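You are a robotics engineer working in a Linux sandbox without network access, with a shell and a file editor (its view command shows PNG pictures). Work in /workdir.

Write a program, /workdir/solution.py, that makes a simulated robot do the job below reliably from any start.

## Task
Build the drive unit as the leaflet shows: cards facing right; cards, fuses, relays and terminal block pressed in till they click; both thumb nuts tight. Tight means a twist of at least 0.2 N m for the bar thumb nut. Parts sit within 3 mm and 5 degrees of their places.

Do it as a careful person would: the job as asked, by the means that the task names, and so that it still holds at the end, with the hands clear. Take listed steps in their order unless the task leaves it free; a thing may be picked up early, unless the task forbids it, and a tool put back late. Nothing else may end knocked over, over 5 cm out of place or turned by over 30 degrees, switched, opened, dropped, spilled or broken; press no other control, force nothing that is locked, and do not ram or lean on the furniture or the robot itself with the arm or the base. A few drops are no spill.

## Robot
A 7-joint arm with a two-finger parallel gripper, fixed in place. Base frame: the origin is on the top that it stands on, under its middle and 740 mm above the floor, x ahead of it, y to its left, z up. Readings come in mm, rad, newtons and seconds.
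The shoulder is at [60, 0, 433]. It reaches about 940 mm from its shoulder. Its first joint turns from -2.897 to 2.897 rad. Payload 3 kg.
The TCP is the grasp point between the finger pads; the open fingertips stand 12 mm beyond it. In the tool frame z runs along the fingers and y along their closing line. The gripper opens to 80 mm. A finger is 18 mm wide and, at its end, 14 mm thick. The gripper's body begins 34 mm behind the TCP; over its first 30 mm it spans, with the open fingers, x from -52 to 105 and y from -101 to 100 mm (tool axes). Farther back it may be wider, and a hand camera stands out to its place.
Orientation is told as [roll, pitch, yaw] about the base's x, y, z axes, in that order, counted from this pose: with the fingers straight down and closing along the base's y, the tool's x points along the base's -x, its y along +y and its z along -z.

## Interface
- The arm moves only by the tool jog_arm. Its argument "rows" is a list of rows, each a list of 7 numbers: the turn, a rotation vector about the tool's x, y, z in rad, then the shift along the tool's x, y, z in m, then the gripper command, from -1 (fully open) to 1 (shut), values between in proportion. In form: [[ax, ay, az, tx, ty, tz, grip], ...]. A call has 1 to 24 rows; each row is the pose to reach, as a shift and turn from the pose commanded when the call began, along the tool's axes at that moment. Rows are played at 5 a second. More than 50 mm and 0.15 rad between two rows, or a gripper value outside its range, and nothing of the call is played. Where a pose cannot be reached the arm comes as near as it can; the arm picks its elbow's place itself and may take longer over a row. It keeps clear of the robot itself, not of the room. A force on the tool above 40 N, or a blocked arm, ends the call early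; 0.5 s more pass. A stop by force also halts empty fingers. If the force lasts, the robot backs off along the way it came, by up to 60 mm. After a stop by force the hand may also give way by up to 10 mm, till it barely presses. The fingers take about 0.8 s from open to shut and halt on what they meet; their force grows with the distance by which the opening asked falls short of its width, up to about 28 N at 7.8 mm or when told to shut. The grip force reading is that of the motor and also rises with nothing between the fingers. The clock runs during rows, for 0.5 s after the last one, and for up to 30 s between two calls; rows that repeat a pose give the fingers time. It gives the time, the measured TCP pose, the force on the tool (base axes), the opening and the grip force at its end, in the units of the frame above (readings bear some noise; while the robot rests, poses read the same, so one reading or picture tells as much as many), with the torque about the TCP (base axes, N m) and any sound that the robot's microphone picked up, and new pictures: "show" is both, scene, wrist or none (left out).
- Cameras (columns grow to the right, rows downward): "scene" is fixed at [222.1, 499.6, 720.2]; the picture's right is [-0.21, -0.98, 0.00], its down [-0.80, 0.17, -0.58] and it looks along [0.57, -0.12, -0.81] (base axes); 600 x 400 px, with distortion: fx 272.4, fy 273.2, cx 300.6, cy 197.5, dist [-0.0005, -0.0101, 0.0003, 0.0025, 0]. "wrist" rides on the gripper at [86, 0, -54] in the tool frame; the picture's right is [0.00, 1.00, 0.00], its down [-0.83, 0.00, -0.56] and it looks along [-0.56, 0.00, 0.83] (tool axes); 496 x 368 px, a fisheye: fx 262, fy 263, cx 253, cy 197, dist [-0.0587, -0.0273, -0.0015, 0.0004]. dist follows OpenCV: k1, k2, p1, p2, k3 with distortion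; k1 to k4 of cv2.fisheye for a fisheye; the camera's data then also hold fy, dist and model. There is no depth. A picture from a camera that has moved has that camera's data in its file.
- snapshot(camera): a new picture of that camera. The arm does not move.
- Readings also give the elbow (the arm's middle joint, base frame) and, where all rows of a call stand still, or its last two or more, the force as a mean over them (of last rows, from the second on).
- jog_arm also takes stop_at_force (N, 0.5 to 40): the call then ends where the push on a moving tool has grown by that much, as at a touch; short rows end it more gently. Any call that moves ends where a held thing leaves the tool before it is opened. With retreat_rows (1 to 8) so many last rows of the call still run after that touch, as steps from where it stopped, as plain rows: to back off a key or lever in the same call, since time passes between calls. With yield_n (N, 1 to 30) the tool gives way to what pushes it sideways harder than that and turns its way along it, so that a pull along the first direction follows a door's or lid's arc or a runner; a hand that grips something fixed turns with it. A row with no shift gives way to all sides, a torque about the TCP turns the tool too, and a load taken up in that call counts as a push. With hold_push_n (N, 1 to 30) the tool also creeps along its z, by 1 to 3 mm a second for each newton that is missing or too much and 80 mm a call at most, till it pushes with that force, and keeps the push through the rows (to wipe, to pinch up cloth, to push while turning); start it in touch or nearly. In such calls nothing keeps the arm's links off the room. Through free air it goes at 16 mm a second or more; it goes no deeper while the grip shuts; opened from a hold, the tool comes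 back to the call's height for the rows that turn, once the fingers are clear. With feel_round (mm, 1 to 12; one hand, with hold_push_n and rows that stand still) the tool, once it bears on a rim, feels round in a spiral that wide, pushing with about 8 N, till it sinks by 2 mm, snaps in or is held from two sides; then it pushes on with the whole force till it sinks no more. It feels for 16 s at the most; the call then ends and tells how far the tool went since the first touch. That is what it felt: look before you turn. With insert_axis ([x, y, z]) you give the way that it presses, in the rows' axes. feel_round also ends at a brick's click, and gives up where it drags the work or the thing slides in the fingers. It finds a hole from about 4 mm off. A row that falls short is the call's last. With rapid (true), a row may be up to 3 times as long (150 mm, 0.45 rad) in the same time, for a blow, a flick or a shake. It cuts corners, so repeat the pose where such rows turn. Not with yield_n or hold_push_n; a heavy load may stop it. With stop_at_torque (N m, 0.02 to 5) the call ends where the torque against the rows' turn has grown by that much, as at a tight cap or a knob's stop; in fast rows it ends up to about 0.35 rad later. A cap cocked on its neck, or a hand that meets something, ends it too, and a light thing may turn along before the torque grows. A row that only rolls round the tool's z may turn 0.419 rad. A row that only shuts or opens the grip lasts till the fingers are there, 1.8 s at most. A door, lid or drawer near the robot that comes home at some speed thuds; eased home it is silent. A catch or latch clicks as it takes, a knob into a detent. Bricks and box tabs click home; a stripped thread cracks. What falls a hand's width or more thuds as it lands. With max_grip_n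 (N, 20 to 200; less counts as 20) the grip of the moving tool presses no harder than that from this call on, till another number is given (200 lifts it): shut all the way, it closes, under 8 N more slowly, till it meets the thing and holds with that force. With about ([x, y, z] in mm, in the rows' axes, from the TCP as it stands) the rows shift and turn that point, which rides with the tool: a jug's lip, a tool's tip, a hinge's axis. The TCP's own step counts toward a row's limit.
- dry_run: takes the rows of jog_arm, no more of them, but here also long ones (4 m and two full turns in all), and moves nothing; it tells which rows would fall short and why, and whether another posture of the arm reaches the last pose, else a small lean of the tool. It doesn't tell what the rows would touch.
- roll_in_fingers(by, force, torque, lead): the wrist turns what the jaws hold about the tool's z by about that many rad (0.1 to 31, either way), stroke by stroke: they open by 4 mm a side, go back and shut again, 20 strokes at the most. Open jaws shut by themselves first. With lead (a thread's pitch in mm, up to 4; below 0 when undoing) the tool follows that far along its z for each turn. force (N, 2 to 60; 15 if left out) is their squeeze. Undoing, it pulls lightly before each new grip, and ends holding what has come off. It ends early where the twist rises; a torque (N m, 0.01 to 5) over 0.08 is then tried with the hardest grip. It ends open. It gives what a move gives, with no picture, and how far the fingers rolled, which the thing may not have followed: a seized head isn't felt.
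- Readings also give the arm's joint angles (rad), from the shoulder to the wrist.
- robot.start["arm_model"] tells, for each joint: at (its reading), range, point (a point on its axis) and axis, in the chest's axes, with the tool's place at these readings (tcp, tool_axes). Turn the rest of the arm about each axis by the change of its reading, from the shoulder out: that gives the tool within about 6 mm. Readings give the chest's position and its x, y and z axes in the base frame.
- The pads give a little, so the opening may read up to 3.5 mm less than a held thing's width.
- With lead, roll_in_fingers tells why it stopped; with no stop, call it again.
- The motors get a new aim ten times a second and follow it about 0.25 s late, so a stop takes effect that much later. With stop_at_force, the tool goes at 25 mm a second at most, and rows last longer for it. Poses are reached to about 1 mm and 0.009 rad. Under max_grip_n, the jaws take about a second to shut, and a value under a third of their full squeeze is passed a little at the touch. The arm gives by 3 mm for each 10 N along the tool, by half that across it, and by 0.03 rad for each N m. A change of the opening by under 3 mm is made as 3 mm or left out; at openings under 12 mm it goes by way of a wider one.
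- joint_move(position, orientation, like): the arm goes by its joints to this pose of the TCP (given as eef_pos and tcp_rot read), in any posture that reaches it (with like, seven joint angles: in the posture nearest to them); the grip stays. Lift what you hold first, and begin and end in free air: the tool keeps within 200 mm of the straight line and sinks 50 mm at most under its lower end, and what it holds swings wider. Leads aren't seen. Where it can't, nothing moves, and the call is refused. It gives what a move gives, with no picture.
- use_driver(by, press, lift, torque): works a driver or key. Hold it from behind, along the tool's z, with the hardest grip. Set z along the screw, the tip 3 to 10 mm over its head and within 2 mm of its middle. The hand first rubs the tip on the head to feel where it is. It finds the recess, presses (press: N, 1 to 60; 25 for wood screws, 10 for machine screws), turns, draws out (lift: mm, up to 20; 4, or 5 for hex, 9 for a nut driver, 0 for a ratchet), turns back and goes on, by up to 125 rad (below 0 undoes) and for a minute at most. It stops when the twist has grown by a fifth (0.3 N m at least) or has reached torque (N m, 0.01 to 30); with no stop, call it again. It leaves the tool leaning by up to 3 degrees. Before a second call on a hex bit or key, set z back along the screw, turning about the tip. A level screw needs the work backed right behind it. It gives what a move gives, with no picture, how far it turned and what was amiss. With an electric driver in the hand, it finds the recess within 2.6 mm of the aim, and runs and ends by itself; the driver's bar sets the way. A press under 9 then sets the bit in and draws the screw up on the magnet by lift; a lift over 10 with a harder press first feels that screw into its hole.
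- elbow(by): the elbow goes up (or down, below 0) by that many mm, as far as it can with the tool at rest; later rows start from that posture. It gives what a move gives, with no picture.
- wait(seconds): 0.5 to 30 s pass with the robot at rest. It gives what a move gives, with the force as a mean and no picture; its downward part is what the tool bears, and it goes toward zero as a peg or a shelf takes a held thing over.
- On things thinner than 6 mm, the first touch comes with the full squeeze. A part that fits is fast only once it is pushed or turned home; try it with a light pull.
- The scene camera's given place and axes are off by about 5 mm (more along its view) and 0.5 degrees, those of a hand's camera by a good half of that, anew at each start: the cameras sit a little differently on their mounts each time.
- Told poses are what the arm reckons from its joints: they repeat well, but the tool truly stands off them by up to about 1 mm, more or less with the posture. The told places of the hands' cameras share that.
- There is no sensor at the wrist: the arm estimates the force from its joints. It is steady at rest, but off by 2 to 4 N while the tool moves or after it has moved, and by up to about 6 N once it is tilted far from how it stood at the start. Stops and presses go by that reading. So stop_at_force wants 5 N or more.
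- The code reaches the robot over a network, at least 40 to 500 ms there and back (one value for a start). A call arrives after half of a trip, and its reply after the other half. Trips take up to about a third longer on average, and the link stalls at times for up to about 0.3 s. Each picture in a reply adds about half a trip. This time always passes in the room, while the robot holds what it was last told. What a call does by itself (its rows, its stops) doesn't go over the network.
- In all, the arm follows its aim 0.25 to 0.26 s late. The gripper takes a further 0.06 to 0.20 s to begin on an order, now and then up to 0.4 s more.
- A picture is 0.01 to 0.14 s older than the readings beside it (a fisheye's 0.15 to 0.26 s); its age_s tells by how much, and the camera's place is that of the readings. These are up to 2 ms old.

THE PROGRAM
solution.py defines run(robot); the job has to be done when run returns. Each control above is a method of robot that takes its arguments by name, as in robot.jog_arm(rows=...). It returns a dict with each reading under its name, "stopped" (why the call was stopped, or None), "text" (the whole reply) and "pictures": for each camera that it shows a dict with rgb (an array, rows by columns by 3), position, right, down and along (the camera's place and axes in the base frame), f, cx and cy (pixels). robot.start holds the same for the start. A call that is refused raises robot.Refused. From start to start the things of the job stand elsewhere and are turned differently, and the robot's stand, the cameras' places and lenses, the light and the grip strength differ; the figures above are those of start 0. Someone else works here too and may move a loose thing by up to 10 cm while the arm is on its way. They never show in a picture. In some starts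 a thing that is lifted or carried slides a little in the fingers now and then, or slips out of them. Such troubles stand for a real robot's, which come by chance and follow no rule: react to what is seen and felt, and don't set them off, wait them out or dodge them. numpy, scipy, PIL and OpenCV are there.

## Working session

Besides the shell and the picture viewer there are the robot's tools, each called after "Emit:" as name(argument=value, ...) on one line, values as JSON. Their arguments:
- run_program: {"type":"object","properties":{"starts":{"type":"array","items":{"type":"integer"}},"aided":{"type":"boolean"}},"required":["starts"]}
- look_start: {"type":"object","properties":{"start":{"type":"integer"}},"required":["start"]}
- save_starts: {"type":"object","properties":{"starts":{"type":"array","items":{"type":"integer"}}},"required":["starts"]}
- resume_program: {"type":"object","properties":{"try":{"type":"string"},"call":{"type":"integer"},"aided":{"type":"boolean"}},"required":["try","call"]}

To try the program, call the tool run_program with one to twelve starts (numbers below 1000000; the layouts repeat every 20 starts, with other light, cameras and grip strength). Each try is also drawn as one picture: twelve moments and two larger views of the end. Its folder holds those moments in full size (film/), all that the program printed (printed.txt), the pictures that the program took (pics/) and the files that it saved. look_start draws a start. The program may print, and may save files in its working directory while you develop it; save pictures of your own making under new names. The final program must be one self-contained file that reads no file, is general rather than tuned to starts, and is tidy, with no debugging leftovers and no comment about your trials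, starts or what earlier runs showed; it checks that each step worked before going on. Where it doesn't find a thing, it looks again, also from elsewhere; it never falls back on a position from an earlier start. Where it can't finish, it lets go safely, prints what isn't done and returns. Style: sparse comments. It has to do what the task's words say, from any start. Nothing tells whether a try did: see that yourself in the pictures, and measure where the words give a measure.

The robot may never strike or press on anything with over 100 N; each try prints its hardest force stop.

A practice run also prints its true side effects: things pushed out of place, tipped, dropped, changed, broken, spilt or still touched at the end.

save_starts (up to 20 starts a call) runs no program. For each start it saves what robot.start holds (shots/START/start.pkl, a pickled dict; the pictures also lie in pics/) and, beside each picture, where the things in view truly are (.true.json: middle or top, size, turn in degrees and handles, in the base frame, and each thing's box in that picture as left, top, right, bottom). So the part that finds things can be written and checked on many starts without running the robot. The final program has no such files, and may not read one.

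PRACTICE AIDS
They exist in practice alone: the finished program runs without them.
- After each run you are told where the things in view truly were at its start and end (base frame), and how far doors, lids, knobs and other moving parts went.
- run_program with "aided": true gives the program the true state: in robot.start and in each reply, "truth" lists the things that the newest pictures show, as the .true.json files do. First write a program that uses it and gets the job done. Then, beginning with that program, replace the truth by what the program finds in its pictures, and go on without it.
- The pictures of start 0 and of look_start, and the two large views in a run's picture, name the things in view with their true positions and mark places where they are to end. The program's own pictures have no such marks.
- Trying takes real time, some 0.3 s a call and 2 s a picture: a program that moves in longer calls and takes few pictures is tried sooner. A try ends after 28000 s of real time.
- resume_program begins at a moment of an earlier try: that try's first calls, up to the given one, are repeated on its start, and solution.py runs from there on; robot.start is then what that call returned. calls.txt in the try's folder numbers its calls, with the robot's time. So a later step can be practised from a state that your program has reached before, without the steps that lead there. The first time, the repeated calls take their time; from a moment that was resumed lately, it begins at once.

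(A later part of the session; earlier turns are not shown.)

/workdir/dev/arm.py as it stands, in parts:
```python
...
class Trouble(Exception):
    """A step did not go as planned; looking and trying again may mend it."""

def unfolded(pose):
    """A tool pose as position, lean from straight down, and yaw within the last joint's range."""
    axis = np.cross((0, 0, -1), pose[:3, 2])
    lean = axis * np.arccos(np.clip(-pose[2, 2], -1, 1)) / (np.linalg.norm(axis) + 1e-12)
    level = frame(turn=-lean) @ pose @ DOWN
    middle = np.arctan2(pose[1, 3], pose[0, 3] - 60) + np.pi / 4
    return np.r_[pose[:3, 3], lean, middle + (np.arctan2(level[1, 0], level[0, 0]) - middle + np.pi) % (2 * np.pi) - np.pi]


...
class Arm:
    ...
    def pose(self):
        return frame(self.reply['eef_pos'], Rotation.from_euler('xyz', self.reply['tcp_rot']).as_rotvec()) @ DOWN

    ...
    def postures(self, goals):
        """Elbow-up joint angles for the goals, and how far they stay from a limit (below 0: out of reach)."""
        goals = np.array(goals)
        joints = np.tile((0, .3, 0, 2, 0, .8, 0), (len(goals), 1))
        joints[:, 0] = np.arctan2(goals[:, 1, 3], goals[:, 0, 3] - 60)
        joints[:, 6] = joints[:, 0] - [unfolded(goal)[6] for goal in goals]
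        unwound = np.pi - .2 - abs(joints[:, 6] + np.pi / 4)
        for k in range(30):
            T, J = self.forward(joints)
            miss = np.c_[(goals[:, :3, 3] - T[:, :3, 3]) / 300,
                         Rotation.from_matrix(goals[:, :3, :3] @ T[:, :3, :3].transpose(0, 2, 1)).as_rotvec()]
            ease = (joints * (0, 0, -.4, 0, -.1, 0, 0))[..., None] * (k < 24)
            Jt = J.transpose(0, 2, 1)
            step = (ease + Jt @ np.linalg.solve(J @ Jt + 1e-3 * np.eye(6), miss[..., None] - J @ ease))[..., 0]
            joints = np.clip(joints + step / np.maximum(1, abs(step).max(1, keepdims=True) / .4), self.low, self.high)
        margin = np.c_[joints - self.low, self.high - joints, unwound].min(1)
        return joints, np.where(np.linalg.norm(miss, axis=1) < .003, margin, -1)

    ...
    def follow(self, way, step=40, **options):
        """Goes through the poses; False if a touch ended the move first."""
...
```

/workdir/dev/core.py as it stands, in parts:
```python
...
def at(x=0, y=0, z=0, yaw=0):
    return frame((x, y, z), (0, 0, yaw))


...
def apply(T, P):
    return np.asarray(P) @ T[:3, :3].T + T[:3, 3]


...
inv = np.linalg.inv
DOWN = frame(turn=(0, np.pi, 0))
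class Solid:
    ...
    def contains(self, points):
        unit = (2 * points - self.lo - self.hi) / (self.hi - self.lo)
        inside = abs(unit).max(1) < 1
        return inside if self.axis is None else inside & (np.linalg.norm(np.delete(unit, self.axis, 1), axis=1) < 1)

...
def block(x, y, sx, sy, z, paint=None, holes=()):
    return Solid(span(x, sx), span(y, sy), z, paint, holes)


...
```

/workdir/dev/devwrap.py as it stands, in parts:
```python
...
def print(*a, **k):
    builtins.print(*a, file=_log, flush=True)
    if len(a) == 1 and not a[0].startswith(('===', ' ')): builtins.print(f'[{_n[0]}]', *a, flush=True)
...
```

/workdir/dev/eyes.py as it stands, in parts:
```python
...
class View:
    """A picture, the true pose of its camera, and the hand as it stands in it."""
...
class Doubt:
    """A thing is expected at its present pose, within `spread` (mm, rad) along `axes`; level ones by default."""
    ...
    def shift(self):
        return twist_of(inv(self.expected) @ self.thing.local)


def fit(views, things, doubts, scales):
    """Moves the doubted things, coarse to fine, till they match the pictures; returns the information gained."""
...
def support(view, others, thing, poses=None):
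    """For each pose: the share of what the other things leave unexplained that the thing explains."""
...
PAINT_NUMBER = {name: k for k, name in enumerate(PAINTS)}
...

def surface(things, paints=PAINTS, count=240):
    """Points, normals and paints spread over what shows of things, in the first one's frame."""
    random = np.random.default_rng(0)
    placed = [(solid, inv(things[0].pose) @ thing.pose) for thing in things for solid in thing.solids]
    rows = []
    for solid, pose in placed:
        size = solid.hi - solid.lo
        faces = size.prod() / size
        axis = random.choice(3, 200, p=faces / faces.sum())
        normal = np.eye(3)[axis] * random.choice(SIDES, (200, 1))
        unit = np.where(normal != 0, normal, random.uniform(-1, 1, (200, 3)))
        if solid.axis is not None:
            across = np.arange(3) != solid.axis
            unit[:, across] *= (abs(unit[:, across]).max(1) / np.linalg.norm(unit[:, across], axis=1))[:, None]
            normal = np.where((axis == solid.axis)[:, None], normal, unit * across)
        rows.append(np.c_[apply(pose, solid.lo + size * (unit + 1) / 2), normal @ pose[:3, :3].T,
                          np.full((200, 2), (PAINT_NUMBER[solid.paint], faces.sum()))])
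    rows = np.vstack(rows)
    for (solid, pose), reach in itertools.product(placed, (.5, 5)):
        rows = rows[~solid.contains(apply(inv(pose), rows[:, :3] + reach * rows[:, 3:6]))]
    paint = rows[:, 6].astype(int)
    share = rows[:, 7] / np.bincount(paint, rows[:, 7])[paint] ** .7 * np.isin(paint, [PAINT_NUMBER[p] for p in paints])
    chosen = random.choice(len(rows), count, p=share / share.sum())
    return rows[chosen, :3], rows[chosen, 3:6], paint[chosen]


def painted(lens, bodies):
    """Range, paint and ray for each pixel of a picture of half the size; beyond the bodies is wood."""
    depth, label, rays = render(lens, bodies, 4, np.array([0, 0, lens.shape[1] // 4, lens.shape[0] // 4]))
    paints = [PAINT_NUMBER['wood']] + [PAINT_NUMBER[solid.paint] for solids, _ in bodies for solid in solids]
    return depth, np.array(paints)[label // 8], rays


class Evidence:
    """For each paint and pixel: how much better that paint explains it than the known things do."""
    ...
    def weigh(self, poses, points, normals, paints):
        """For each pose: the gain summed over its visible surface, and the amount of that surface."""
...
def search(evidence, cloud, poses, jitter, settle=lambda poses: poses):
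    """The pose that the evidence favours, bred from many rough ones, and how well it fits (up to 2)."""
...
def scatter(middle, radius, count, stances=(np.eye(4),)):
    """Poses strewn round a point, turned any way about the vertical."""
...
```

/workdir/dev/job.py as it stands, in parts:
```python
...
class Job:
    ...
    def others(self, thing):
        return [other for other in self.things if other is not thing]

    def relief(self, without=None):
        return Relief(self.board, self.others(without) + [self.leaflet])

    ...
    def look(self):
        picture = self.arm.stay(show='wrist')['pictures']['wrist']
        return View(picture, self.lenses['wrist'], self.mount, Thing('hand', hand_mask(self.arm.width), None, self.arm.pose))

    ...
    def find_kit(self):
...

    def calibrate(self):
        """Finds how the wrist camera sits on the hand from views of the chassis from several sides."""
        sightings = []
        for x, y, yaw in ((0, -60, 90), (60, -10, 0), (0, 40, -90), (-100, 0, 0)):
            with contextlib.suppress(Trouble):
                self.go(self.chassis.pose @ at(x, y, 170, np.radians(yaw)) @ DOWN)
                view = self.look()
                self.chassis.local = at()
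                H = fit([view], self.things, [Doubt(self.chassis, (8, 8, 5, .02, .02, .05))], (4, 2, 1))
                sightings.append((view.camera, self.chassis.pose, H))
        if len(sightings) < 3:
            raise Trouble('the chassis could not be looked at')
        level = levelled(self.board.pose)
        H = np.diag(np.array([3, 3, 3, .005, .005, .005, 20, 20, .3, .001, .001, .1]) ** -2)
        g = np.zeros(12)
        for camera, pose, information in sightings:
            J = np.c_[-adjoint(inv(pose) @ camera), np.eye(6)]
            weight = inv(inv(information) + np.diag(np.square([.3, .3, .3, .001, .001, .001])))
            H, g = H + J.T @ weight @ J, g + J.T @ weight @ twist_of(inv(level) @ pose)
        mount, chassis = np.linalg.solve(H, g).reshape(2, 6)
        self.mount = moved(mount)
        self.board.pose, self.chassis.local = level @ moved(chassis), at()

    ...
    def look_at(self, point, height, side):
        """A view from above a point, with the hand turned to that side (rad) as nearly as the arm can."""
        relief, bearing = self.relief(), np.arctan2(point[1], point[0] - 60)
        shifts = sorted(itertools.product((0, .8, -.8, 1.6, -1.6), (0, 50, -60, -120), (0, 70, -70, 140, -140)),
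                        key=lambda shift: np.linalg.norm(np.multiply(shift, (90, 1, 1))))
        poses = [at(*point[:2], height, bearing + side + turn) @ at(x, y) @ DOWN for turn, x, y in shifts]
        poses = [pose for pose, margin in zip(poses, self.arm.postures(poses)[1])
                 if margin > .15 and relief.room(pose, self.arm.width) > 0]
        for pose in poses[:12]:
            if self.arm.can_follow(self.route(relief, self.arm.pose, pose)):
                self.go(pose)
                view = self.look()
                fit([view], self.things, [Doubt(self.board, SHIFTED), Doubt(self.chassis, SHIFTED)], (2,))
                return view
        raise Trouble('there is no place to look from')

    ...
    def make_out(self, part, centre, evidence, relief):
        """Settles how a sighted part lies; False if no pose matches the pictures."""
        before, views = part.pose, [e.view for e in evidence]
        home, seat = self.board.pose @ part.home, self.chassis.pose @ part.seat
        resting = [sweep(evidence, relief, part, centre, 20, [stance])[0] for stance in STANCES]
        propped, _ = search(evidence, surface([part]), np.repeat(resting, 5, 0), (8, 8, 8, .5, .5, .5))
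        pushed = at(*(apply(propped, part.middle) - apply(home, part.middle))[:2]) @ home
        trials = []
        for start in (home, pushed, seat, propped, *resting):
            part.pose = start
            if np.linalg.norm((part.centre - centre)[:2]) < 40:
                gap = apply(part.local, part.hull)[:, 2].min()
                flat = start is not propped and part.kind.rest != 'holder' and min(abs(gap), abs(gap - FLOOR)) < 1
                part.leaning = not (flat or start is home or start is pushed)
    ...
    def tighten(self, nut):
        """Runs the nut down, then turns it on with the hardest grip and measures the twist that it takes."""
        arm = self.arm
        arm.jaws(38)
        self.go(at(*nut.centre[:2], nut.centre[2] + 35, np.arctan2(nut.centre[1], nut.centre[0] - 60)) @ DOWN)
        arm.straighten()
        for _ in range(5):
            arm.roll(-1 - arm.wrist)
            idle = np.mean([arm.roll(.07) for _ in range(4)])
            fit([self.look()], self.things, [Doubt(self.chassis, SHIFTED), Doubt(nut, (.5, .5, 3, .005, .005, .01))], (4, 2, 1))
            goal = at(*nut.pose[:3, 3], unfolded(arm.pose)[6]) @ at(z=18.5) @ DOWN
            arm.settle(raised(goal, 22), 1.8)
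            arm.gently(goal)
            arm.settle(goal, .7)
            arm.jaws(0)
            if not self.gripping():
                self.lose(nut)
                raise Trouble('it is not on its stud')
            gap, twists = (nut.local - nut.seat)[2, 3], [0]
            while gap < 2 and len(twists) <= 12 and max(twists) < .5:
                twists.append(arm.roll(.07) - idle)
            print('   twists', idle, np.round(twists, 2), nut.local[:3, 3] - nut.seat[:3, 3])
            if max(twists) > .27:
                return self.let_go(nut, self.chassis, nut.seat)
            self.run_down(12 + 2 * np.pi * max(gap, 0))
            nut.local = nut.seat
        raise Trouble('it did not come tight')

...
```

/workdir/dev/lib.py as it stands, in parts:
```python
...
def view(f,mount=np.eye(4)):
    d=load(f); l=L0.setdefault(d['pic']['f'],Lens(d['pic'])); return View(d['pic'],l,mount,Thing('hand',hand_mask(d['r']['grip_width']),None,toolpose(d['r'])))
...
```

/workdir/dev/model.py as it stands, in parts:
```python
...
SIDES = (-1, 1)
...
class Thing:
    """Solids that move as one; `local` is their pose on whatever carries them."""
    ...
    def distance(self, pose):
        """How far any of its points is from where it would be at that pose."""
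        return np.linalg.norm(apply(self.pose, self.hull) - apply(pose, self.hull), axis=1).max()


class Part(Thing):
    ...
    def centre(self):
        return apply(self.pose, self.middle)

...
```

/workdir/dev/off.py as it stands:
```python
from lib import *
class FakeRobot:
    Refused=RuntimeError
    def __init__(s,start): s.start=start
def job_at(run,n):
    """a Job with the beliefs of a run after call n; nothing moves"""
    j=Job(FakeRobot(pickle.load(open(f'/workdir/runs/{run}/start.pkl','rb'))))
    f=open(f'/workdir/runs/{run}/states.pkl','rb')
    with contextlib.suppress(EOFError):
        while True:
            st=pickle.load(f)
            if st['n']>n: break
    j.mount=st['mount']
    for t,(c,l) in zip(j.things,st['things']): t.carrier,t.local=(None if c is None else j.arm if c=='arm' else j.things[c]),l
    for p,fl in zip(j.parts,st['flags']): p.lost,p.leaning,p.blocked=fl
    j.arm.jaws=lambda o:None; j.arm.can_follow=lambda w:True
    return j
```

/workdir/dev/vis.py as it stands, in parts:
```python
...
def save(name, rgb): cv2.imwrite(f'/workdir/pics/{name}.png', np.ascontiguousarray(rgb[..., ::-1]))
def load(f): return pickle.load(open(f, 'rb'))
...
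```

View /workdir/pics/q8.png

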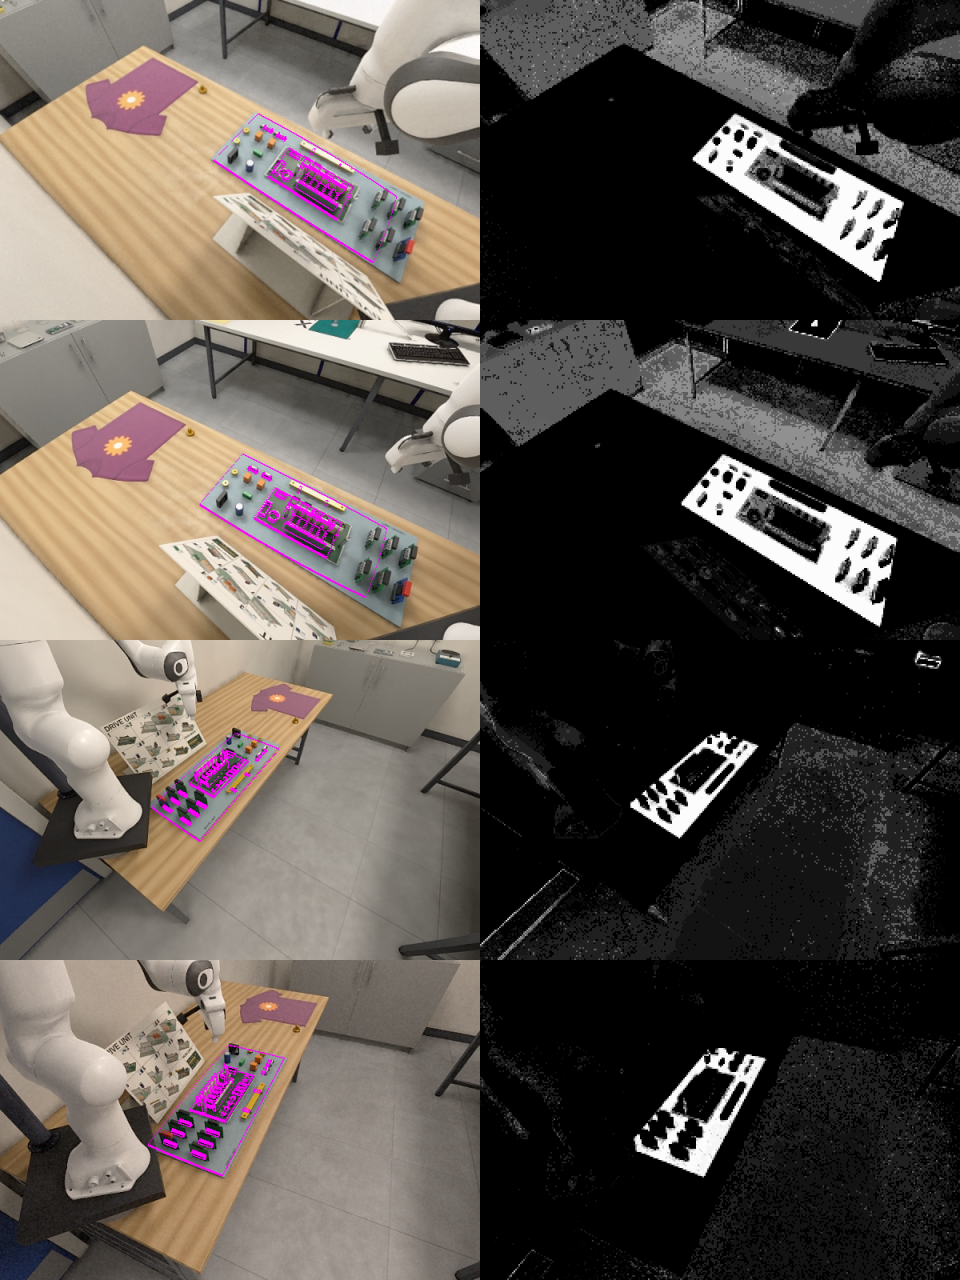

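```bash
cd /workdir/dev; export OMP_NUM_THREADS=1 OPENBLAS_NUM_THREADS=1; ls old; grep -n "def surface" -A26 old/eyes_022.py | tail -16; grep -n "def find_kit" -A6 old/job_022.py; python3 - <<'E'
import glob,pickle,collections
c=collections.Counter()
for f in glob.glob('../runs/*/start.pkl')+glob.glob('../shots/*/start.pkl'):
    st=pickle.load(open(f,'rb'))
    for k,p in st['pictures'].items(): c[k,p.get('model'),p['rgb'].shape]+=1
print(c)
E
```

```text
arm_019.py
ba.py
ch3.py
ch5.pkl
ch5_1.pkl
chfit.py
core_v3.py
e1.py
e2.py
e3.py
e4.py
e5.py
eng.py
eyes_022.py
hv.py
job_018.py
job_019.py
job_022.py
job_024.py
job_v3.py
model_022.py
o0.txt
o1.txt
plan_022.py
x5.npy
104-        if solid.axis is not None:
105-            across = np.arange(3) != solid.axis
106-            unit[:, across] *= (abs(unit[:, across]).max(1) / np.linalg.norm(unit[:, across], axis=1))[:, None]
107-            normal = np.where((axis == solid.axis)[:, None], normal, unit * across)
108-        rows.append(np.c_[apply(pose, solid.lo + size * (unit + 1) / 2), normal @ pose[:3, :3].T,
109-                          np.full((200, 2), (PAINT_NUMBER[solid.paint], faces.sum()))])
110-    rows = np.vstack(rows)
111-    for (solid, pose), reach in itertools.product(placed, (.5, 5)):
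112-        probe = apply(inv(pose), rows[:, :3] + reach * rows[:, 3:6])
113-        rows = rows[~((probe > solid.lo) & (probe < solid.hi)).all(1)]
114-    paint = rows[:, 6].astype(int)
115-    share = rows[:, 7] / np.bincount(paint, rows[:, 7])[paint] ** .7 * np.isin(paint, [PAINT_NUMBER[p] for p in paints])
116-    chosen = random.choice(len(rows), count, p=share / share.sum())
117-    return rows[chosen, :3], rows[chosen, 3:6], paint[chosen]
118-
119-
57:    def find_kit(self):
58-        cloud = surface(self.things, ('board', 'deck', 'yellow'))
59-        evidence = [Evidence(View(self.arm.reply['pictures']['scene'], self.lenses['scene']), [])]
60-        self.arm.shift((0, 0, max(340 - self.arm.pose[2, 3], 0)))
61-        for bearing in (None, 0, .8, -.8, 1.6, -1.6):
62-            if bearing is None:
63-                guess, _ = search(evidence, cloud, scatter((350, 0, 0), 600, 30000), (50, 50, 0, 0, 0, .3))
Counter({('scene', 'radial', (400, 600, 3)): 82, ('wrist', 'fisheye', (368, 496, 3)): 82})
```

```bash
cd /workdir/dev; export OMP_NUM_THREADS=1 OPENBLAS_NUM_THREADS=1; cat > b10.py <<'E'
"""scene-only kit search on all recorded starts"""
from off import *
import glob,sys,re
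from multiprocessing import Pool
def cloud_of(j,var):
    parts=[surface(j.things,(p,),n) for p,n in var if n]
    o=np.random.default_rng(0).permutation(sum(n for p,n in var))
    return [np.concatenate(a)[o] for a in zip(*parts)]
def one(a):
    f,n,var=a; st=pickle.load(open(f,'rb')); j=Job(FakeRobot(st)); x,y,yaw=kit(n%20); true=at(x,y,0,yaw)
    cloud=cloud_of(j,var); e=[Evidence(View(st['pictures']['scene'],j.lenses['scene']),[])]
    g,q=search(e,cloud,scatter((350,0,0),600,30000),(50,50,0,0,0,.3))
    G=e[0].weigh(np.array([g,true]),*cloud)
    return n,np.linalg.norm((g-true)[:2,3]),g[:2,0]@true[:2,0],q,*G[0],*G[1]
S={}
for f in sorted(glob.glob('../runs/*/start.pkl')):
    n=int(re.search(r'start(\d+)/',f)[1]); st=pickle.load(open(f,'rb'))
    if st['time']==0 and 'scene' in st['pictures']: S[n]=f
for n in range(20): S[n]=f'../shots/{n}/start.pkl'
j=Job(FakeRobot(pickle.load(open(S[0],'rb')))); print(np.bincount(surface(j.things,('board','deck','yellow'))[2]))
for var in eval(sys.argv[1]):
    with Pool(2) as P: R=np.array(P.map(one,[(f,n,var) for n,f in S.items()]))
    print(var,len(R),'far',(R[:,1]>80).sum(),'flipped',(R[:,2]<0).sum(),'worst',R[np.argsort(-R[:,1])][:3,:2].round().tolist(),'true gain',np.sort(R[:,5])[:3])
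E
time python3 b10.py "[(('board',240),),(('board',200),('deck',25),('yellow',15)),(('board',170),('deck',45),('yellow',25))]"
```

```text
[130   0   0   0   0   0   0  50   0  60]
(('board', 240),) 43 far 21 flipped 24 worst [[6.0, 899.0], [15.0, 644.0], [4.0, 621.0]] true gain [ 7.47 12.46 15.56]
(('board', 200), ('deck', 25), ('yellow', 15)) 43 far 14 flipped 22 worst [[6.0, 888.0], [15.0, 810.0], [7.0, 739.0]] true gain [12.06 27.99 28.27]
(('board', 170), ('deck', 45), ('yellow', 25)) 43 far 9 flipped 9 worst [[7.0, 812.0], [6.0, 779.0], [15.0, 595.0]] true gain [22.6  23.93 43.24]
real	4m21.576s
user	7m15.200s
sys	0m20.437s
```

```bash
cd /workdir/dev; export OMP_NUM_THREADS=1 OPENBLAS_NUM_THREADS=1; for r in ../runs/0{19,20,21,22,23,24,26}*; do echo -n "$(basename $r):$(grep -c ' find_kit ' $r/log.txt) "; done; echo; cat > q45.py <<'E'
from off import *
import glob,sys
out=[]
for n in (6,7,15,4,18,13):
    st=pickle.load(open(f'../shots/{n}/start.pkl','rb')); j=Job(FakeRobot(st)); x,y,yaw=kit(n%20); j.board.pose=at(x,y,0,yaw)
    v=View(st['pictures']['scene'],j.lenses['scene']); e=Evidence(v,[])
    im=v.rgb.copy()
    G=[cv2.resize(np.uint8((e.gain[PAINT_NUMBER[k]]+2)*63),(600,400),interpolation=cv2.INTER_NEAREST) for k in ('wood','deck','board')]
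    out.append(np.hstack([im,np.dstack(G)]))
save('q8',cv2.resize(np.hstack([np.vstack(out[:3]),np.vstack(out[3:])]),None,fx=.6,fy=.6,interpolation=cv2.INTER_AREA))
E
python3 q45.py
```

```text
019_start1:2 019_start11:2 019_start12:2 019_start13:0 019_start14:2 019_start17:2 019_start18:0 019_start5:2 019_start6:2 019_start7:2 019_start8:0 019_start9:2 020_start0:2 020_start13:2 020_start18:2 020_start19:2 020_start8:2 020_start9:2 021_start12:2 021_start2:2 021_start3:2 021_start5:2 022_start21:2 022_start22:2 022_start23:2 022_start25:2 022_start27:2 022_start28:2 022_start32:2 022_start34:2 023_start40:2 023_start42:3 023_start45:2 024_start101:2 024_start103:2 024_start104:2 024_start106:2 024_start109:2 024_start110:2 026_start60:2 026_start62:2 026_start65:3 026_start67:2 026_start72:5 026_start74:2 
```

View /workdir/pics/q8.png

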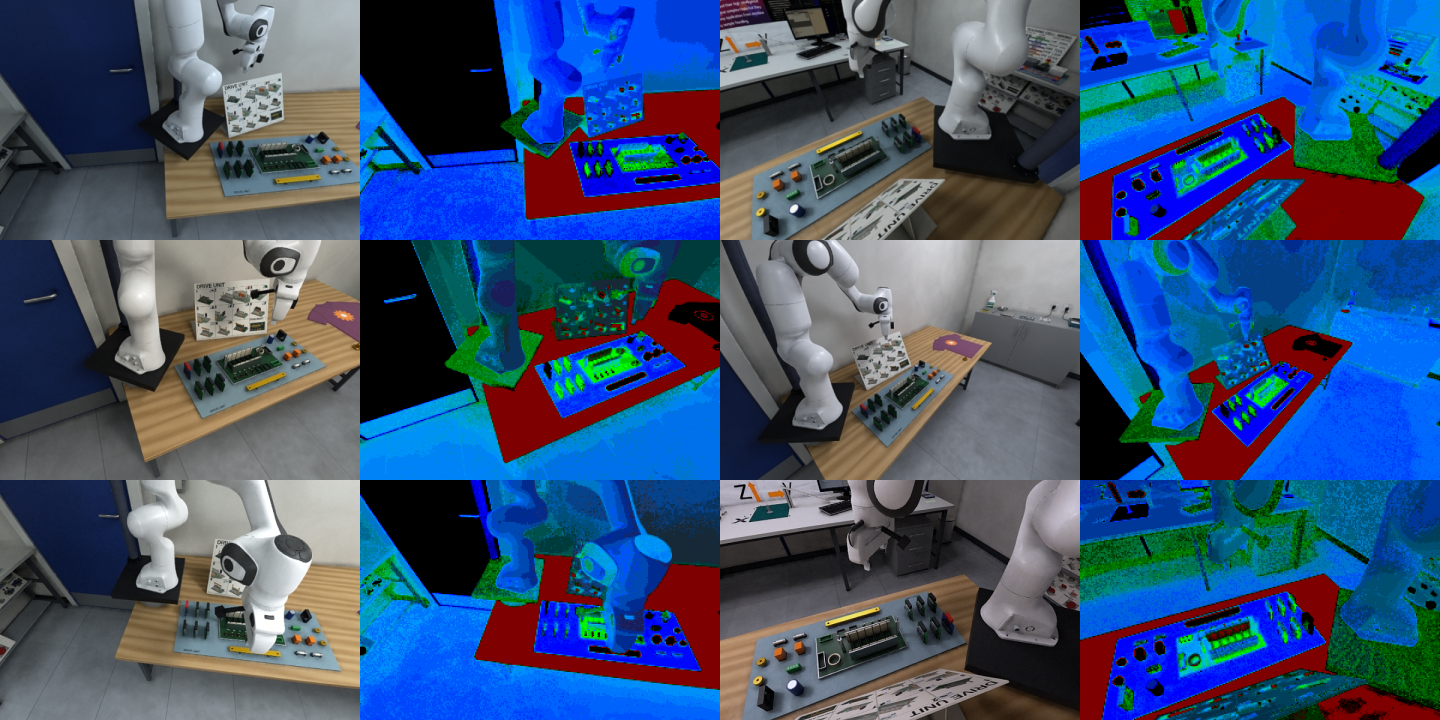

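```bash
cd /workdir/dev; export OMP_NUM_THREADS=1 OPENBLAS_NUM_THREADS=1; python3 - <<'E'
s=open('b10.py').read()
s=s.replace("""    parts=[surface(j.things,(p,),n) for p,n in var if n]
    o=np.random.default_rng(0).permutation(sum(n for p,n in var))
    return [np.concatenate(a)[o] for a in zip(*parts)]
""","""    rim=Thing('table',[block(0,-12,699+2*var[0],299+2*var[0],(-1,0),'wood',)],j.board,at())
    P,N,C=surface(j.things+[rim],var[1],1000); k=np.flatnonzero(N[:,2]>.5)[:240]
    return P[k],N[k],C[k]
""").replace("print(np.bincount(surface(j.things,('board','deck','yellow'))[2]))","print(np.bincount(cloud_of(j,eval(sys.argv[1])[0])[2]))")
open('b10.py','w').write(s)
E
time python3 b10.py "[(30,('wood','board','deck','yellow')),(50,('wood','board','deck','yellow'))]"
```

```text
[127  21   0   0   0   0   0  17   0  75]
(30, ('wood', 'board', 'deck', 'yellow')) 43 far 9 flipped 10 worst [[16.0, 1025.0], [6.0, 909.0], [15.0, 775.0]] true gain [-29.38  12.92  28.38]
(50, ('wood', 'board', 'deck', 'yellow')) 43 far 5 flipped 5 worst [[6.0, 973.0], [16.0, 919.0], [15.0, 537.0]] true gain [-7.88 36.55 46.66]
real	1m39.242s
user	2m44.358s
sys	0m7.093s
```

```bash
cd /workdir/dev; export OMP_NUM_THREADS=1 OPENBLAS_NUM_THREADS=1; cat > b10.py <<'E'
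"""kit search on all recorded starts: scene, wrist, both"""
from off import *
import glob,sys,re
from multiprocessing import Pool
def cloud_of(j,var):
    rim,n=var
    rng=np.random.default_rng(0)
    P=np.c_[rng.uniform(-350-rim,350+rim,n),rng.uniform(-162-rim,138+rim,n),np.zeros(n)]
    P[::4,:2]*=(.38,.4)
    C=np.full(n,PAINT_NUMBER['wood'])
    for t in j.things:
        for s in t.solids:
            L=apply(inv(t.pose),P); top=apply(t.pose,s.hull)[:,2].max(); L[:,2]=(s.lo[2]+s.hi[2])/2
            k=s.contains(L)&(P[:,2]<top); P[k,2]=top; C[k]=PAINT_NUMBER[s.paint]
    return P,np.tile((0,0,1.),(n,1)),C
def one(a):
    f,n,var,vf=a; st=pickle.load(open(f,'rb')); j=Job(FakeRobot(st)); x,y,yaw=kit(n%20); true=at(x,y,0,yaw)
    cloud=cloud_of(j,var); e=[Evidence(View(st['pictures']['scene'],j.lenses['scene']),[])]
    if vf: e.append(Evidence(view(vf),[]))
    out=[n]
    for E in (e[:1],e[1:],e):
        if not vf and len(E)!=1 or not E: out+=[0,1,0]; continue
        g,q=search(E,cloud,scatter((350,0,0),600,30000),(50,50,0,0,0,.3))
        out+=[np.linalg.norm((g-true)[:2,3]),g[:2,0]@true[:2,0],q]
    return out
S={}
for n in range(20): S[n]=f'../shots/{n}/start.pkl',None
for f in sorted(glob.glob('../runs/*/start.pkl')):
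    n=int(re.search(r'start(\d+)/',f)[1]); st=pickle.load(open(f,'rb')); r=os.path.dirname(f)
    if st['time']==0 and 'scene' in st['pictures'] and os.path.basename(r)>'019':
        k=open(r+'/log.txt').read().count(' find_kit ')-2; S[n]=f,sorted(glob.glob(r+'/v*.pkl'))[min(max(k,0),2)]
j=Job(FakeRobot(pickle.load(open(S[0][0],'rb')))); print(np.bincount(cloud_of(j,eval(sys.argv[1])[0])[2]))
for var in eval(sys.argv[1]):
    with Pool(2) as P: R=np.array(P.map(one,[(f,n,var,vf) for n,(f,vf) in S.items()]))
    for k,name in ((1,'scene'),(4,'wrist'),(7,'both')):
        print(var,name,len(R),'far',(R[:,k]>60).sum(),'flipped',R[R[:,k+1]<0,0],'worst',R[np.argsort(-R[:,k])][:4][:,[0,k]].round().tolist())
E
time python3 b10.py "[(50,240)]"
```

```text
Traceback (most recent call last):
  File "/workdir/dev/b10.py", line 31, in <module>
    k=open(r+'/log.txt').read().count(' find_kit ')-2; S[n]=f,sorted(glob.glob(r+'/v*.pkl'))[min(max(k,0),2)]
                                                              ~~~~~~~~~~~~~~~~~~~~~~~~~~~~~~^^^^^^^^^^^^^^^^^
IndexError: list index out of range

real	0m0.621s
user	0m0.493s
sys	0m0.091s
```

```bash
cd /workdir/dev; export OMP_NUM_THREADS=1 OPENBLAS_NUM_THREADS=1; sed -i "s/and os.path.basename(r)>'019':/and os.path.basename(r)>'019' and len(glob.glob(r+'\/v*.pkl'))>2:/" b10.py; time python3 b10.py "[(50,240)]"
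```

```text
[85 66  6  0 14  6  2  2  2 55  2]
(50, 240) scene 43 far 4 flipped [] worst [[16.0, 1018.0], [6.0, 579.0], [15.0, 406.0], [4.0, 368.0]]
(50, 240) wrist 43 far 3 flipped [25. 65.] worst [[110.0, 562.0], [65.0, 492.0], [25.0, 357.0], [9.0, 9.0]]
(50, 240) both 43 far 3 flipped [] worst [[16.0, 1018.0], [15.0, 406.0], [4.0, 368.0], [10.0, 17.0]]
real	1m19.919s
user	2m11.398s
sys	0m10.991s
```

```bash
cd /workdir/dev; export OMP_NUM_THREADS=1 OPENBLAS_NUM_THREADS=1; cat ed.py; cp eyes.py old/eyes_026.py; cp job.py old/job_026.py; cp plan.py old/plan_026.py; python3 - <<'E'
s=open('eyes.py').read()
a=s.index('def surface('); b=s.index('def painted(')
s=s[:a]+'''def surface(thing, count=240):
    """Points, normals and paints spread over what shows of a thing; paints that cover little get more than their share."""
    random = np.random.default_rng(0)
    rows = []
    for solid in thing.solids:
        size = solid.hi - solid.lo
        faces = size.prod() / size
        axis = random.choice(3, 200, p=faces / faces.sum())
        normal = np.eye(3)[axis] * random.choice(SIDES, (200, 1))
        unit = np.where(normal != 0, normal, random.uniform(-1, 1, (200, 3)))
        if solid.axis is not None:
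            across = np.arange(3) != solid.axis
            unit[:, across] *= (abs(unit[:, across]).max(1) / np.linalg.norm(unit[:, across], axis=1))[:, None]
            normal = np.where((axis == solid.axis)[:, None], normal, unit * across)
        rows.append(np.c_[solid.lo + size * (unit + 1) / 2, normal, np.full((200, 2), (PAINT_NUMBER[solid.paint], faces.sum()))])
    rows = np.vstack(rows)
    for solid, reach in itertools.product(thing.solids, (.5, 5)):
        rows = rows[~solid.contains(rows[:, :3] + reach * rows[:, 3:6])]
    paint = rows[:, 6].astype(int)
    share = rows[:, 7] / np.bincount(paint, rows[:, 7])[paint] ** .7
    chosen = random.choice(len(rows), count, p=share / share.sum())
    return rows[chosen, :3], rows[chosen, 3:6], paint[chosen]


def top_view(things, count=240):
    """The same for the kit, set at the origin, and the table round it, seen from above."""
    points = np.random.default_rng(0).uniform((-400, -212, 0), (400, 188, 0), (count, 3))
    points[::4] *= .4
    paints = np.full(count, PAINT_NUMBER['wood'])
    for thing in things:
        for solid in thing.solids:
            top, probes = apply(thing.pose, solid.hull)[:, 2].max(), apply(inv(thing.pose), points)
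            probes[:, 2] = solid.hull[:, 2].mean()
            covered = solid.contains(probes) & (points[:, 2] < top)
            points[covered, 2], paints[covered] = top, PAINT_NUMBER[solid.paint]
    return points, np.tile((0, 0, 1), (count, 1)), paints


'''+s[b:]
s=s.replace('surface([part])','surface(part)')
open('eyes.py','w').write(s)
s=open('job.py').read()
s=s.replace('surface([part])','surface(part)')
a=s.index('    def find_kit('); b=s.index('    def calibrate(')
s=s[:a]+'''    def find_kit(self):
        """Looks where the scene camera suggests, then all round, till the wrist camera makes out the chassis."""
        cloud = top_view(self.things)
        evidence = [Evidence(View(self.arm.reply['pictures']['scene'], self.lenses['scene']), [])]

        def guess():
            return search(evidence, cloud, scatter((350, 0, 0), 600, 30000), (50, 50, 0, 0, 0, .3))[0]

        self.arm.shift((0, 0, max(340 - self.arm.pose[2, 3], 0)))
        for bearing in (np.clip(bearing_of(guess()[:, 3]), -.8, .8), 0, .8, -.8, 1.6, -1.6):
            arc = np.linspace(bearing_of(self.arm.pose[:, 3]), bearing, 3)[1:]
            with contextlib.suppress(Trouble):
                self.arm.follow([at(yaw=angle) @ at(420, 0, 340) @ DOWN for angle in arc])
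            view = self.look()
            evidence.append(Evidence(view, []))
            self.board.pose = guess()
            fit([view], self.things, [Doubt(self.board, (20, 20, 2, .005, .005, .1))], (4, 4, 2))
            ahead = apply(inv(view.camera), self.chassis.pose[:3, 3])
            if ahead[2] > .7 * np.linalg.norm(ahead) and support(view, self.others(self.chassis), self.chassis)[0] > .55:
                return
        raise Trouble('the kit was not found')

'''+s[b:]
s=s.replace("relief, bearing = self.relief(), np.arctan2(point[1], point[0] - 60)","relief, bearing = self.relief(), bearing_of(point)")
s=s.replace("np.arctan2(nut.centre[1], nut.centre[0] - 60)","bearing_of(nut.centre)")
open('job.py','w').write(s)
s=open('arm.py').read()
s=s.replace('''def unfolded(pose):''','''def bearing_of(point):
    """The direction of a point from the shoulder."""
    return np.arctan2(point[1], point[0] - 60)


def unfolded(pose):''')
s=s.replace("middle = np.arctan2(pose[1, 3], pose[0, 3] - 60) + np.pi / 4","middle = bearing_of(pose[:, 3]) + np.pi / 4")
s=s.replace("joints[:, 0] = np.arctan2(goals[:, 1, 3], goals[:, 0, 3] - 60)","joints[:, 0] = bearing_of(goals[:, :, 3].T)")
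open('arm.py','w').write(s)
E
grep -n "surface(" *.py | grep -v "^b\|^q" ; cat > b8.py <<'E'
"""find_kit's test on recorded views"""
from off import *
import glob,lib,sys,re
from multiprocessing import Pool
def one(a):
    run,k=a
    st=pickle.load(open(run+'/start.pkl','rb')); j=Job(FakeRobot(st)); fs=sorted(glob.glob(run+'/v*.pkl')); n=int(re.search(r'start(\d+)',run)[1])
    x,y,yaw=kit(n%20); true=at(x,y,0,yaw)
    cloud=top_view(j.things); e=[Evidence(View(st['pictures']['scene'],j.lenses['scene']),[])]+[Evidence(view(f),[]) for f in fs[:k+1]]; v=e[-1].view
    j.board.pose,q2=search(e,cloud,scatter((350,0,0),600,30000),(50,50,0,0,0,.3)); a=j.board.distance(true)
    fit([v],j.things,[Doubt(j.board,(20,20,2,.005,.005,.1))],(4,4,2))
    ahead=apply(inv(v.camera),j.chassis.pose[:3,3])
    return n,k,a,j.board.distance(true),ahead[2]/np.linalg.norm(ahead),support(v,j.others(j.chassis),j.chassis)[0]
runs=[(r,k) for r in sorted(glob.glob('../runs/02[0-46]*')) for k in range(min(3,open(r+'/log.txt').read().count(' find_kit ')-1))]
with Pool(2) as P: R=np.array(P.map(one,runs))
print(len(R)); print(R[np.argsort(R[:,5])][:10]); print(R[np.argsort(-R[:,2])][:6])
E
time python3 b8.py
```

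```text
def sub(f,*pairs):
    s=open(f).read()
    for a,b in zip(pairs[::2],pairs[1::2]):
        assert a in s,(f,a)
        s=s.replace(a,b)
    open(f,'w').write(s)
def cut(f,a,b,new):
    s=open(f).read(); i=s.index(a); j=s.index(b,i) if b else len(s); open(f,'w').write(s[:i]+new+s[j:])
eyes.py:120:def surface(thing, count=240):
eyes.py:248:    return search(evidence, surface(part), poses, (6, 6, 0, 0, 0, .4), settle)
job.py:157:        propped, _ = search(evidence, surface(part), np.repeat(resting, 5, 0), (8, 8, 8, .5, .5, .5))
37
[[ 72.     0.    17.89   7.89   0.39   0.  ]
 [ 25.     0.   771.68 770.65   0.99   0.31]
 [  2.     0.     9.47   6.09   0.99   0.69]
 [ 45.     0.    12.7   10.46   0.99   0.69]
 [ 28.     0.     4.59   8.08   0.99   0.7 ]
 [ 18.     0.     9.25   7.31   0.99   0.7 ]
 [ 74.     0.     4.34   5.08   0.99   0.7 ]
 [  3.     0.     3.6    3.86   0.99   0.7 ]
 [ 21.     0.    12.49   5.83   0.99   0.7 ]
 [  0.     0.     6.85   9.35   0.99   0.7 ]]
[[ 25.     0.   771.68 770.65   0.99   0.31]
 [  9.     0.    20.34   5.67   0.99   0.73]
 [ 72.     0.    17.89   7.89   0.39   0.  ]
 [ 65.     1.    15.82  11.45   0.9    0.75]
 [ 65.     0.    15.43   5.95   0.61   0.78]
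 [ 23.     0.    14.05   5.86   0.99   0.73]]
real	1m8.372s
user	1m55.626s
sys	0m8.384s
```

```bash
cd /workdir/runs/026_start67; grep -v "^   fit\|look.look" log.txt | cut -c1-170 | sed -n 1,60p; grep -n "fit" log.txt | sed -n 1,24p | cut -c1-220
```

```text
1 2s find_kit 1 tcp [474.4  28.1 340. ] F [-0.5 -0.7  0. ] w 80.0 
2 5s find_kit 5 tcp [375.4 188.6 340.5] F [-0.7 -1.   1.3] w 80.0 
   like chassis [71]
4 14s calibrate.go 18 tcp [  0.4 -59.4 169.3] F [-0.6 -0.3 -0.3] w 80.0 q [ 0.2  0.4  0.1  2.4 -0.1  0.4 -1.9] 
6 21s calibrate.go 16 tcp [ 59.3  -9.4 170. ] F [-2.3 -0.1  0.5] w 80.0 q [ 0.7  0.5 -0.1  2.2  0.1  0.5 -0.4] 
8 27s calibrate.go 16 tcp [  0.6  39.6 170.2] F [-1.5  0.5  0.2] w 80.0 q [ 1.1  0.4 -0.4  2.4  0.4  0.4  1. ] 
10 34s calibrate.go 16 tcp [-99.9   0.7 170.2] F [-0.2  0.1  0.5] w 80.0 q [ 0.6  0.2 -0.2  2.7  0.1  0.2 -0.5] 
MOUNT [ 2.49  0.02 -4.43  2.58  3.85  0.08] board [487.52 226.33  -0.04  -0.    -0.     0.79]
=== part 0 fuse call 11 real 75s cpu 12s
12 dry every row is in reach 8.1s
   grasp (array([ 0.,  8., -0.]), array([-0. , -1.7, 16.9]), 10)
13 46s fetch.pick 1 tcp [-102.9   -1.7  166.8] F [-0.3 -0.4  0.5] w 20.2 
14 50s pick.go 16 tcp [ 198.5 -109.9   93.2] F [-1.   0.3  0. ] w 20.2 q [ 0.4  1.  -0.1  1.4  0.2  0.8 -0.5] 
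   like fuse [10]
   colour 0.94
16 55s fetch.pick 4 tcp [ 200.6 -109.3   54.6] F [0.  0.8 0.7] w 20.2 
   like fuse [31]
   colour 0.69
18 60s fetch.pick 3 tcp [ 200.6 -109.9   54.6] F [-0.1  1.1  0.9] w 20.2 stopped in row 2: the force on the tool changed by as much as was asked; the commanded pose now l
fuse: the hand touched something
19 61s install.recover 1 tcp [ 200.6 -109.9   54.6] F [0.1 0.9 0.9] w 20.0 
   truth [('brake relay', [681.0, 310.0, 26.0], 45.0, 0)]
20 64s install.recover 6 tcp [ 200.7 -108.8  104.3] F [-0.9  0.6  0.2] w 20.2 
   truth [('brake relay', [681.0, 310.0, 26.0], 45.0, 0)]
21 dry every row is in reach 0.4s
22 66s look_at.go 6 tcp [ 265.4 -106.6  119.7] F [-0.9  0.4  0.5] w 20.2 q [ 0.6  1.2 -0.2  1.   0.2  1.  -0.1] 
   like fuse [5]
   colour 1.48
24 dry every row is in reach 1.1s
25 72s look_at.go 6 tcp [196.6 -45.7 120.5] F [-1.  -1.  -0.1] w 20.2 q [ 0.7  0.9 -0.2  1.6  0.2  0.7 -0.1] 
   like relay [31]
27 dry every row is in reach 1.8s
28 79s look_at.go 7 tcp [195.3 -45.4 229.9] F [-1.1 -0.8  0.1] w 20.2 q [ 0.7  0.7 -0.2  1.7  0.2  0.8 -0.1] 
   truth [('brake relay', [681.0, 310.0, 26.0], 45.0, 0)]
   hunt 0.8935809 [206.02 -61.67  18.71   1.43   1.06  -1.42]
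30 dry every row is in reach 1.0s
31 85s look_at.go 9 tcp [199.8 -78.7 141.9] F [-0.9 -0.6  0.3] w 20.2 q [ 0.7  0.9 -0.3  1.6  0.3  0.8  0.5] 
   truth [('brake relay', [681.0, 310.0, 26.0], 45.0, 0)]
33 dry every row is in reach 0.8s
34 91s look_at.go 14 tcp [200.  -78.1 140.6] F [-1.7  0.1  0.9] w 20.2 q [ 0.5  0.9 -0.   1.6  0.   0.7 -0.7] 
   truth [('brake relay', [681.0, 310.0, 26.0], 45.0, 0)]
   like relay [20 58 58 58 46 26 34 37 55]
   like relay [20 56 56 57 26 23 43 22 55]
   hunted [0.2  0.57 0.57 0.57 0.36 0.25 0.39 0.3  0.55] [-1.21  1.61  1.61  1.6   0.98  0.94  1.01  0.87  0.04] 1 False [195.66 -77.14   8.06  -0.    -0.     0.  ]
36 dry every row is in reach 4.6s
37 107s look_at.go 8 tcp [255.  -45.7 120.6] F [-1.3  0.7  0.7] w 20.2 q [ 0.6  1.  -0.1  1.3  0.2  0.8 -0.1] 
   like relay [72]
39 dry every row is in reach 0.8s
40 112s look_at.go 6 tcp [213.5  18.8 118.7] F [-0.3 -0.4  0.8] w 20.2 q [ 0.7  0.9 -0.2  1.6  0.2  0.7 -0.1] 
   like terminal block [77]
42 dry every row is in reach 1.3s
43 117s look_at.go 5 tcp [256.1 -32.4 120.8] F [-1.6  1.   0.4] w 20.2 q [ 0.7  1.  -0.2  1.3  0.2  0.8 -0.1] 
   like thumb nut [75]
   grasp None
   grasp None
   grasp None
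   grasp None
   grasp None
   grasp None
   grasp None
4:   fit kit board [  3.   -6.5  -4.4  -1.1  -1.2 -34.1] 3.7s
8:   fit chassis [ 1.7  7.6  1.   3.9 -0.8 -0.2] 4.2s
11:   fit chassis [ 0.9  1.4  0.8 -3.5  0.2 -1.7] 3.6s
14:   fit chassis [-5.4  1.6  0.9 -2.   3.8 -1.5] 5.2s
17:   fit chassis [ 1.5  1.   1.1 -3.9 -2.3 -1.7] 3.4s
25:   fit fuse [-0.9 -1.  -0.   0.  -0.   4.2] 0.1s
26:   fit fuse [ 0.1 -0.1  0.   0.  -0.  -6.1] kit board [-0.2 -0.5 -0.4  1.6 -1.3  1.4] chassis [-0.   0.1  0.5 -0.6  0.5 -1. ] 3.8s
31:   fit fuse [-0.5 -0.7  0.   0.  -0.   3. ] 0.1s
32:   fit fuse [-0.3 -0.   0.  -0.   0.2 -2.1] kit board [-0.1  0.3  0.1  0.5 -0.3 -0. ] chassis [ 0.   0.3 -0.6  8.9 -3.4  2.4] 5.6s
44:   fit kit board [-0.2 -0.1  0.2  0.5  2.1  0.1] chassis [-0.3  0.   0.   0.  -0.  -1.6] 0.5s
45:   fit fuse [ 0.4 -0.3  0.  -0.   0.   1.1] 0.1s
46:   fit fuse [ 0.1 -0.3 -0.   0.  -0.  -0.7] kit board [ 0.  -0.   0.2  2.1  0.3  0.5] chassis [-0.9  0.2  0.  -0.1 -0.2 -2.8] 3.4s
52:   fit kit board [ 0.3  0.1 -0.  -1.3  0.6  0. ] chassis [ 1.3 -0.7 -0.2 -4.9  1.5  2.7] 3.3s
53:   fit relay [ -2.5   3.9  -0.   -0.   -0.  -11.3] 0.6s
54:   fit relay [-1.5  6.4 -0.  -0.1 -0.1 -9.7] kit board [-0.   0.   0.  -0.1 -0.4 -0.2] chassis [-0.1 -0.   0.6 -1.4  4.  -0.1] 6.8s
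60:   fit kit board [-0.3  0.7 -0.3 -5.6 -0.8 -3.1] chassis [ 0.2 -0.8 -0.7  1.2  1.4  3.5] 0.8s
66:   fit kit board [ 0.3 -0.2  0.2  3.6  0.5  1.2] chassis [-0.2  0.5  0.8 -3.   1.  -3.2] 1.3s
71:   fit kit board [-0.2 -0.5 -0.2  0.9  0.1  0.4] chassis [ 0.2  0.   0.7  2.4  0.4 -0.2] 0.9s
78:   fit kit board [ 0.2  0.   0.6 -0.  -0.3 -0.2] chassis [ 0.5  1.1 -0.  -0.1  0.3 -5.5] 0.7s
79:   fit relay [  0.4   0.4  -0.    0.1   0.  -13.6] 0.1s
80:   fit relay [ 0.4 -0.1 -0.1  0.2  0.9 -6.2] kit board [ 0.1 -0.1 -0.2  1.4 -0.6  0.8] chassis [-0.2 -0.1  0.6 -1.6 -1.   2.1] 1.6s
85:   fit kit board [ 0.   0.4  0.1 -0.3  0.7 -1.3] chassis [-0.4 -0.8 -1.2  2.   1.4  4.8] 0.9s
86:   fit terminal block [ -0.2   0.2  -0.    0.1  -0.  -11.4] 0.1s
87:   fit terminal block [ 0.4 -0.2 -0.  -0.1  0.3 -1.4] kit board [-0.1 -0.2  0.1  0.9 -0.2  1. ] chassis [-0.1  0.2  0.8 -3.1  2.7 -0.6] 3.6s
```

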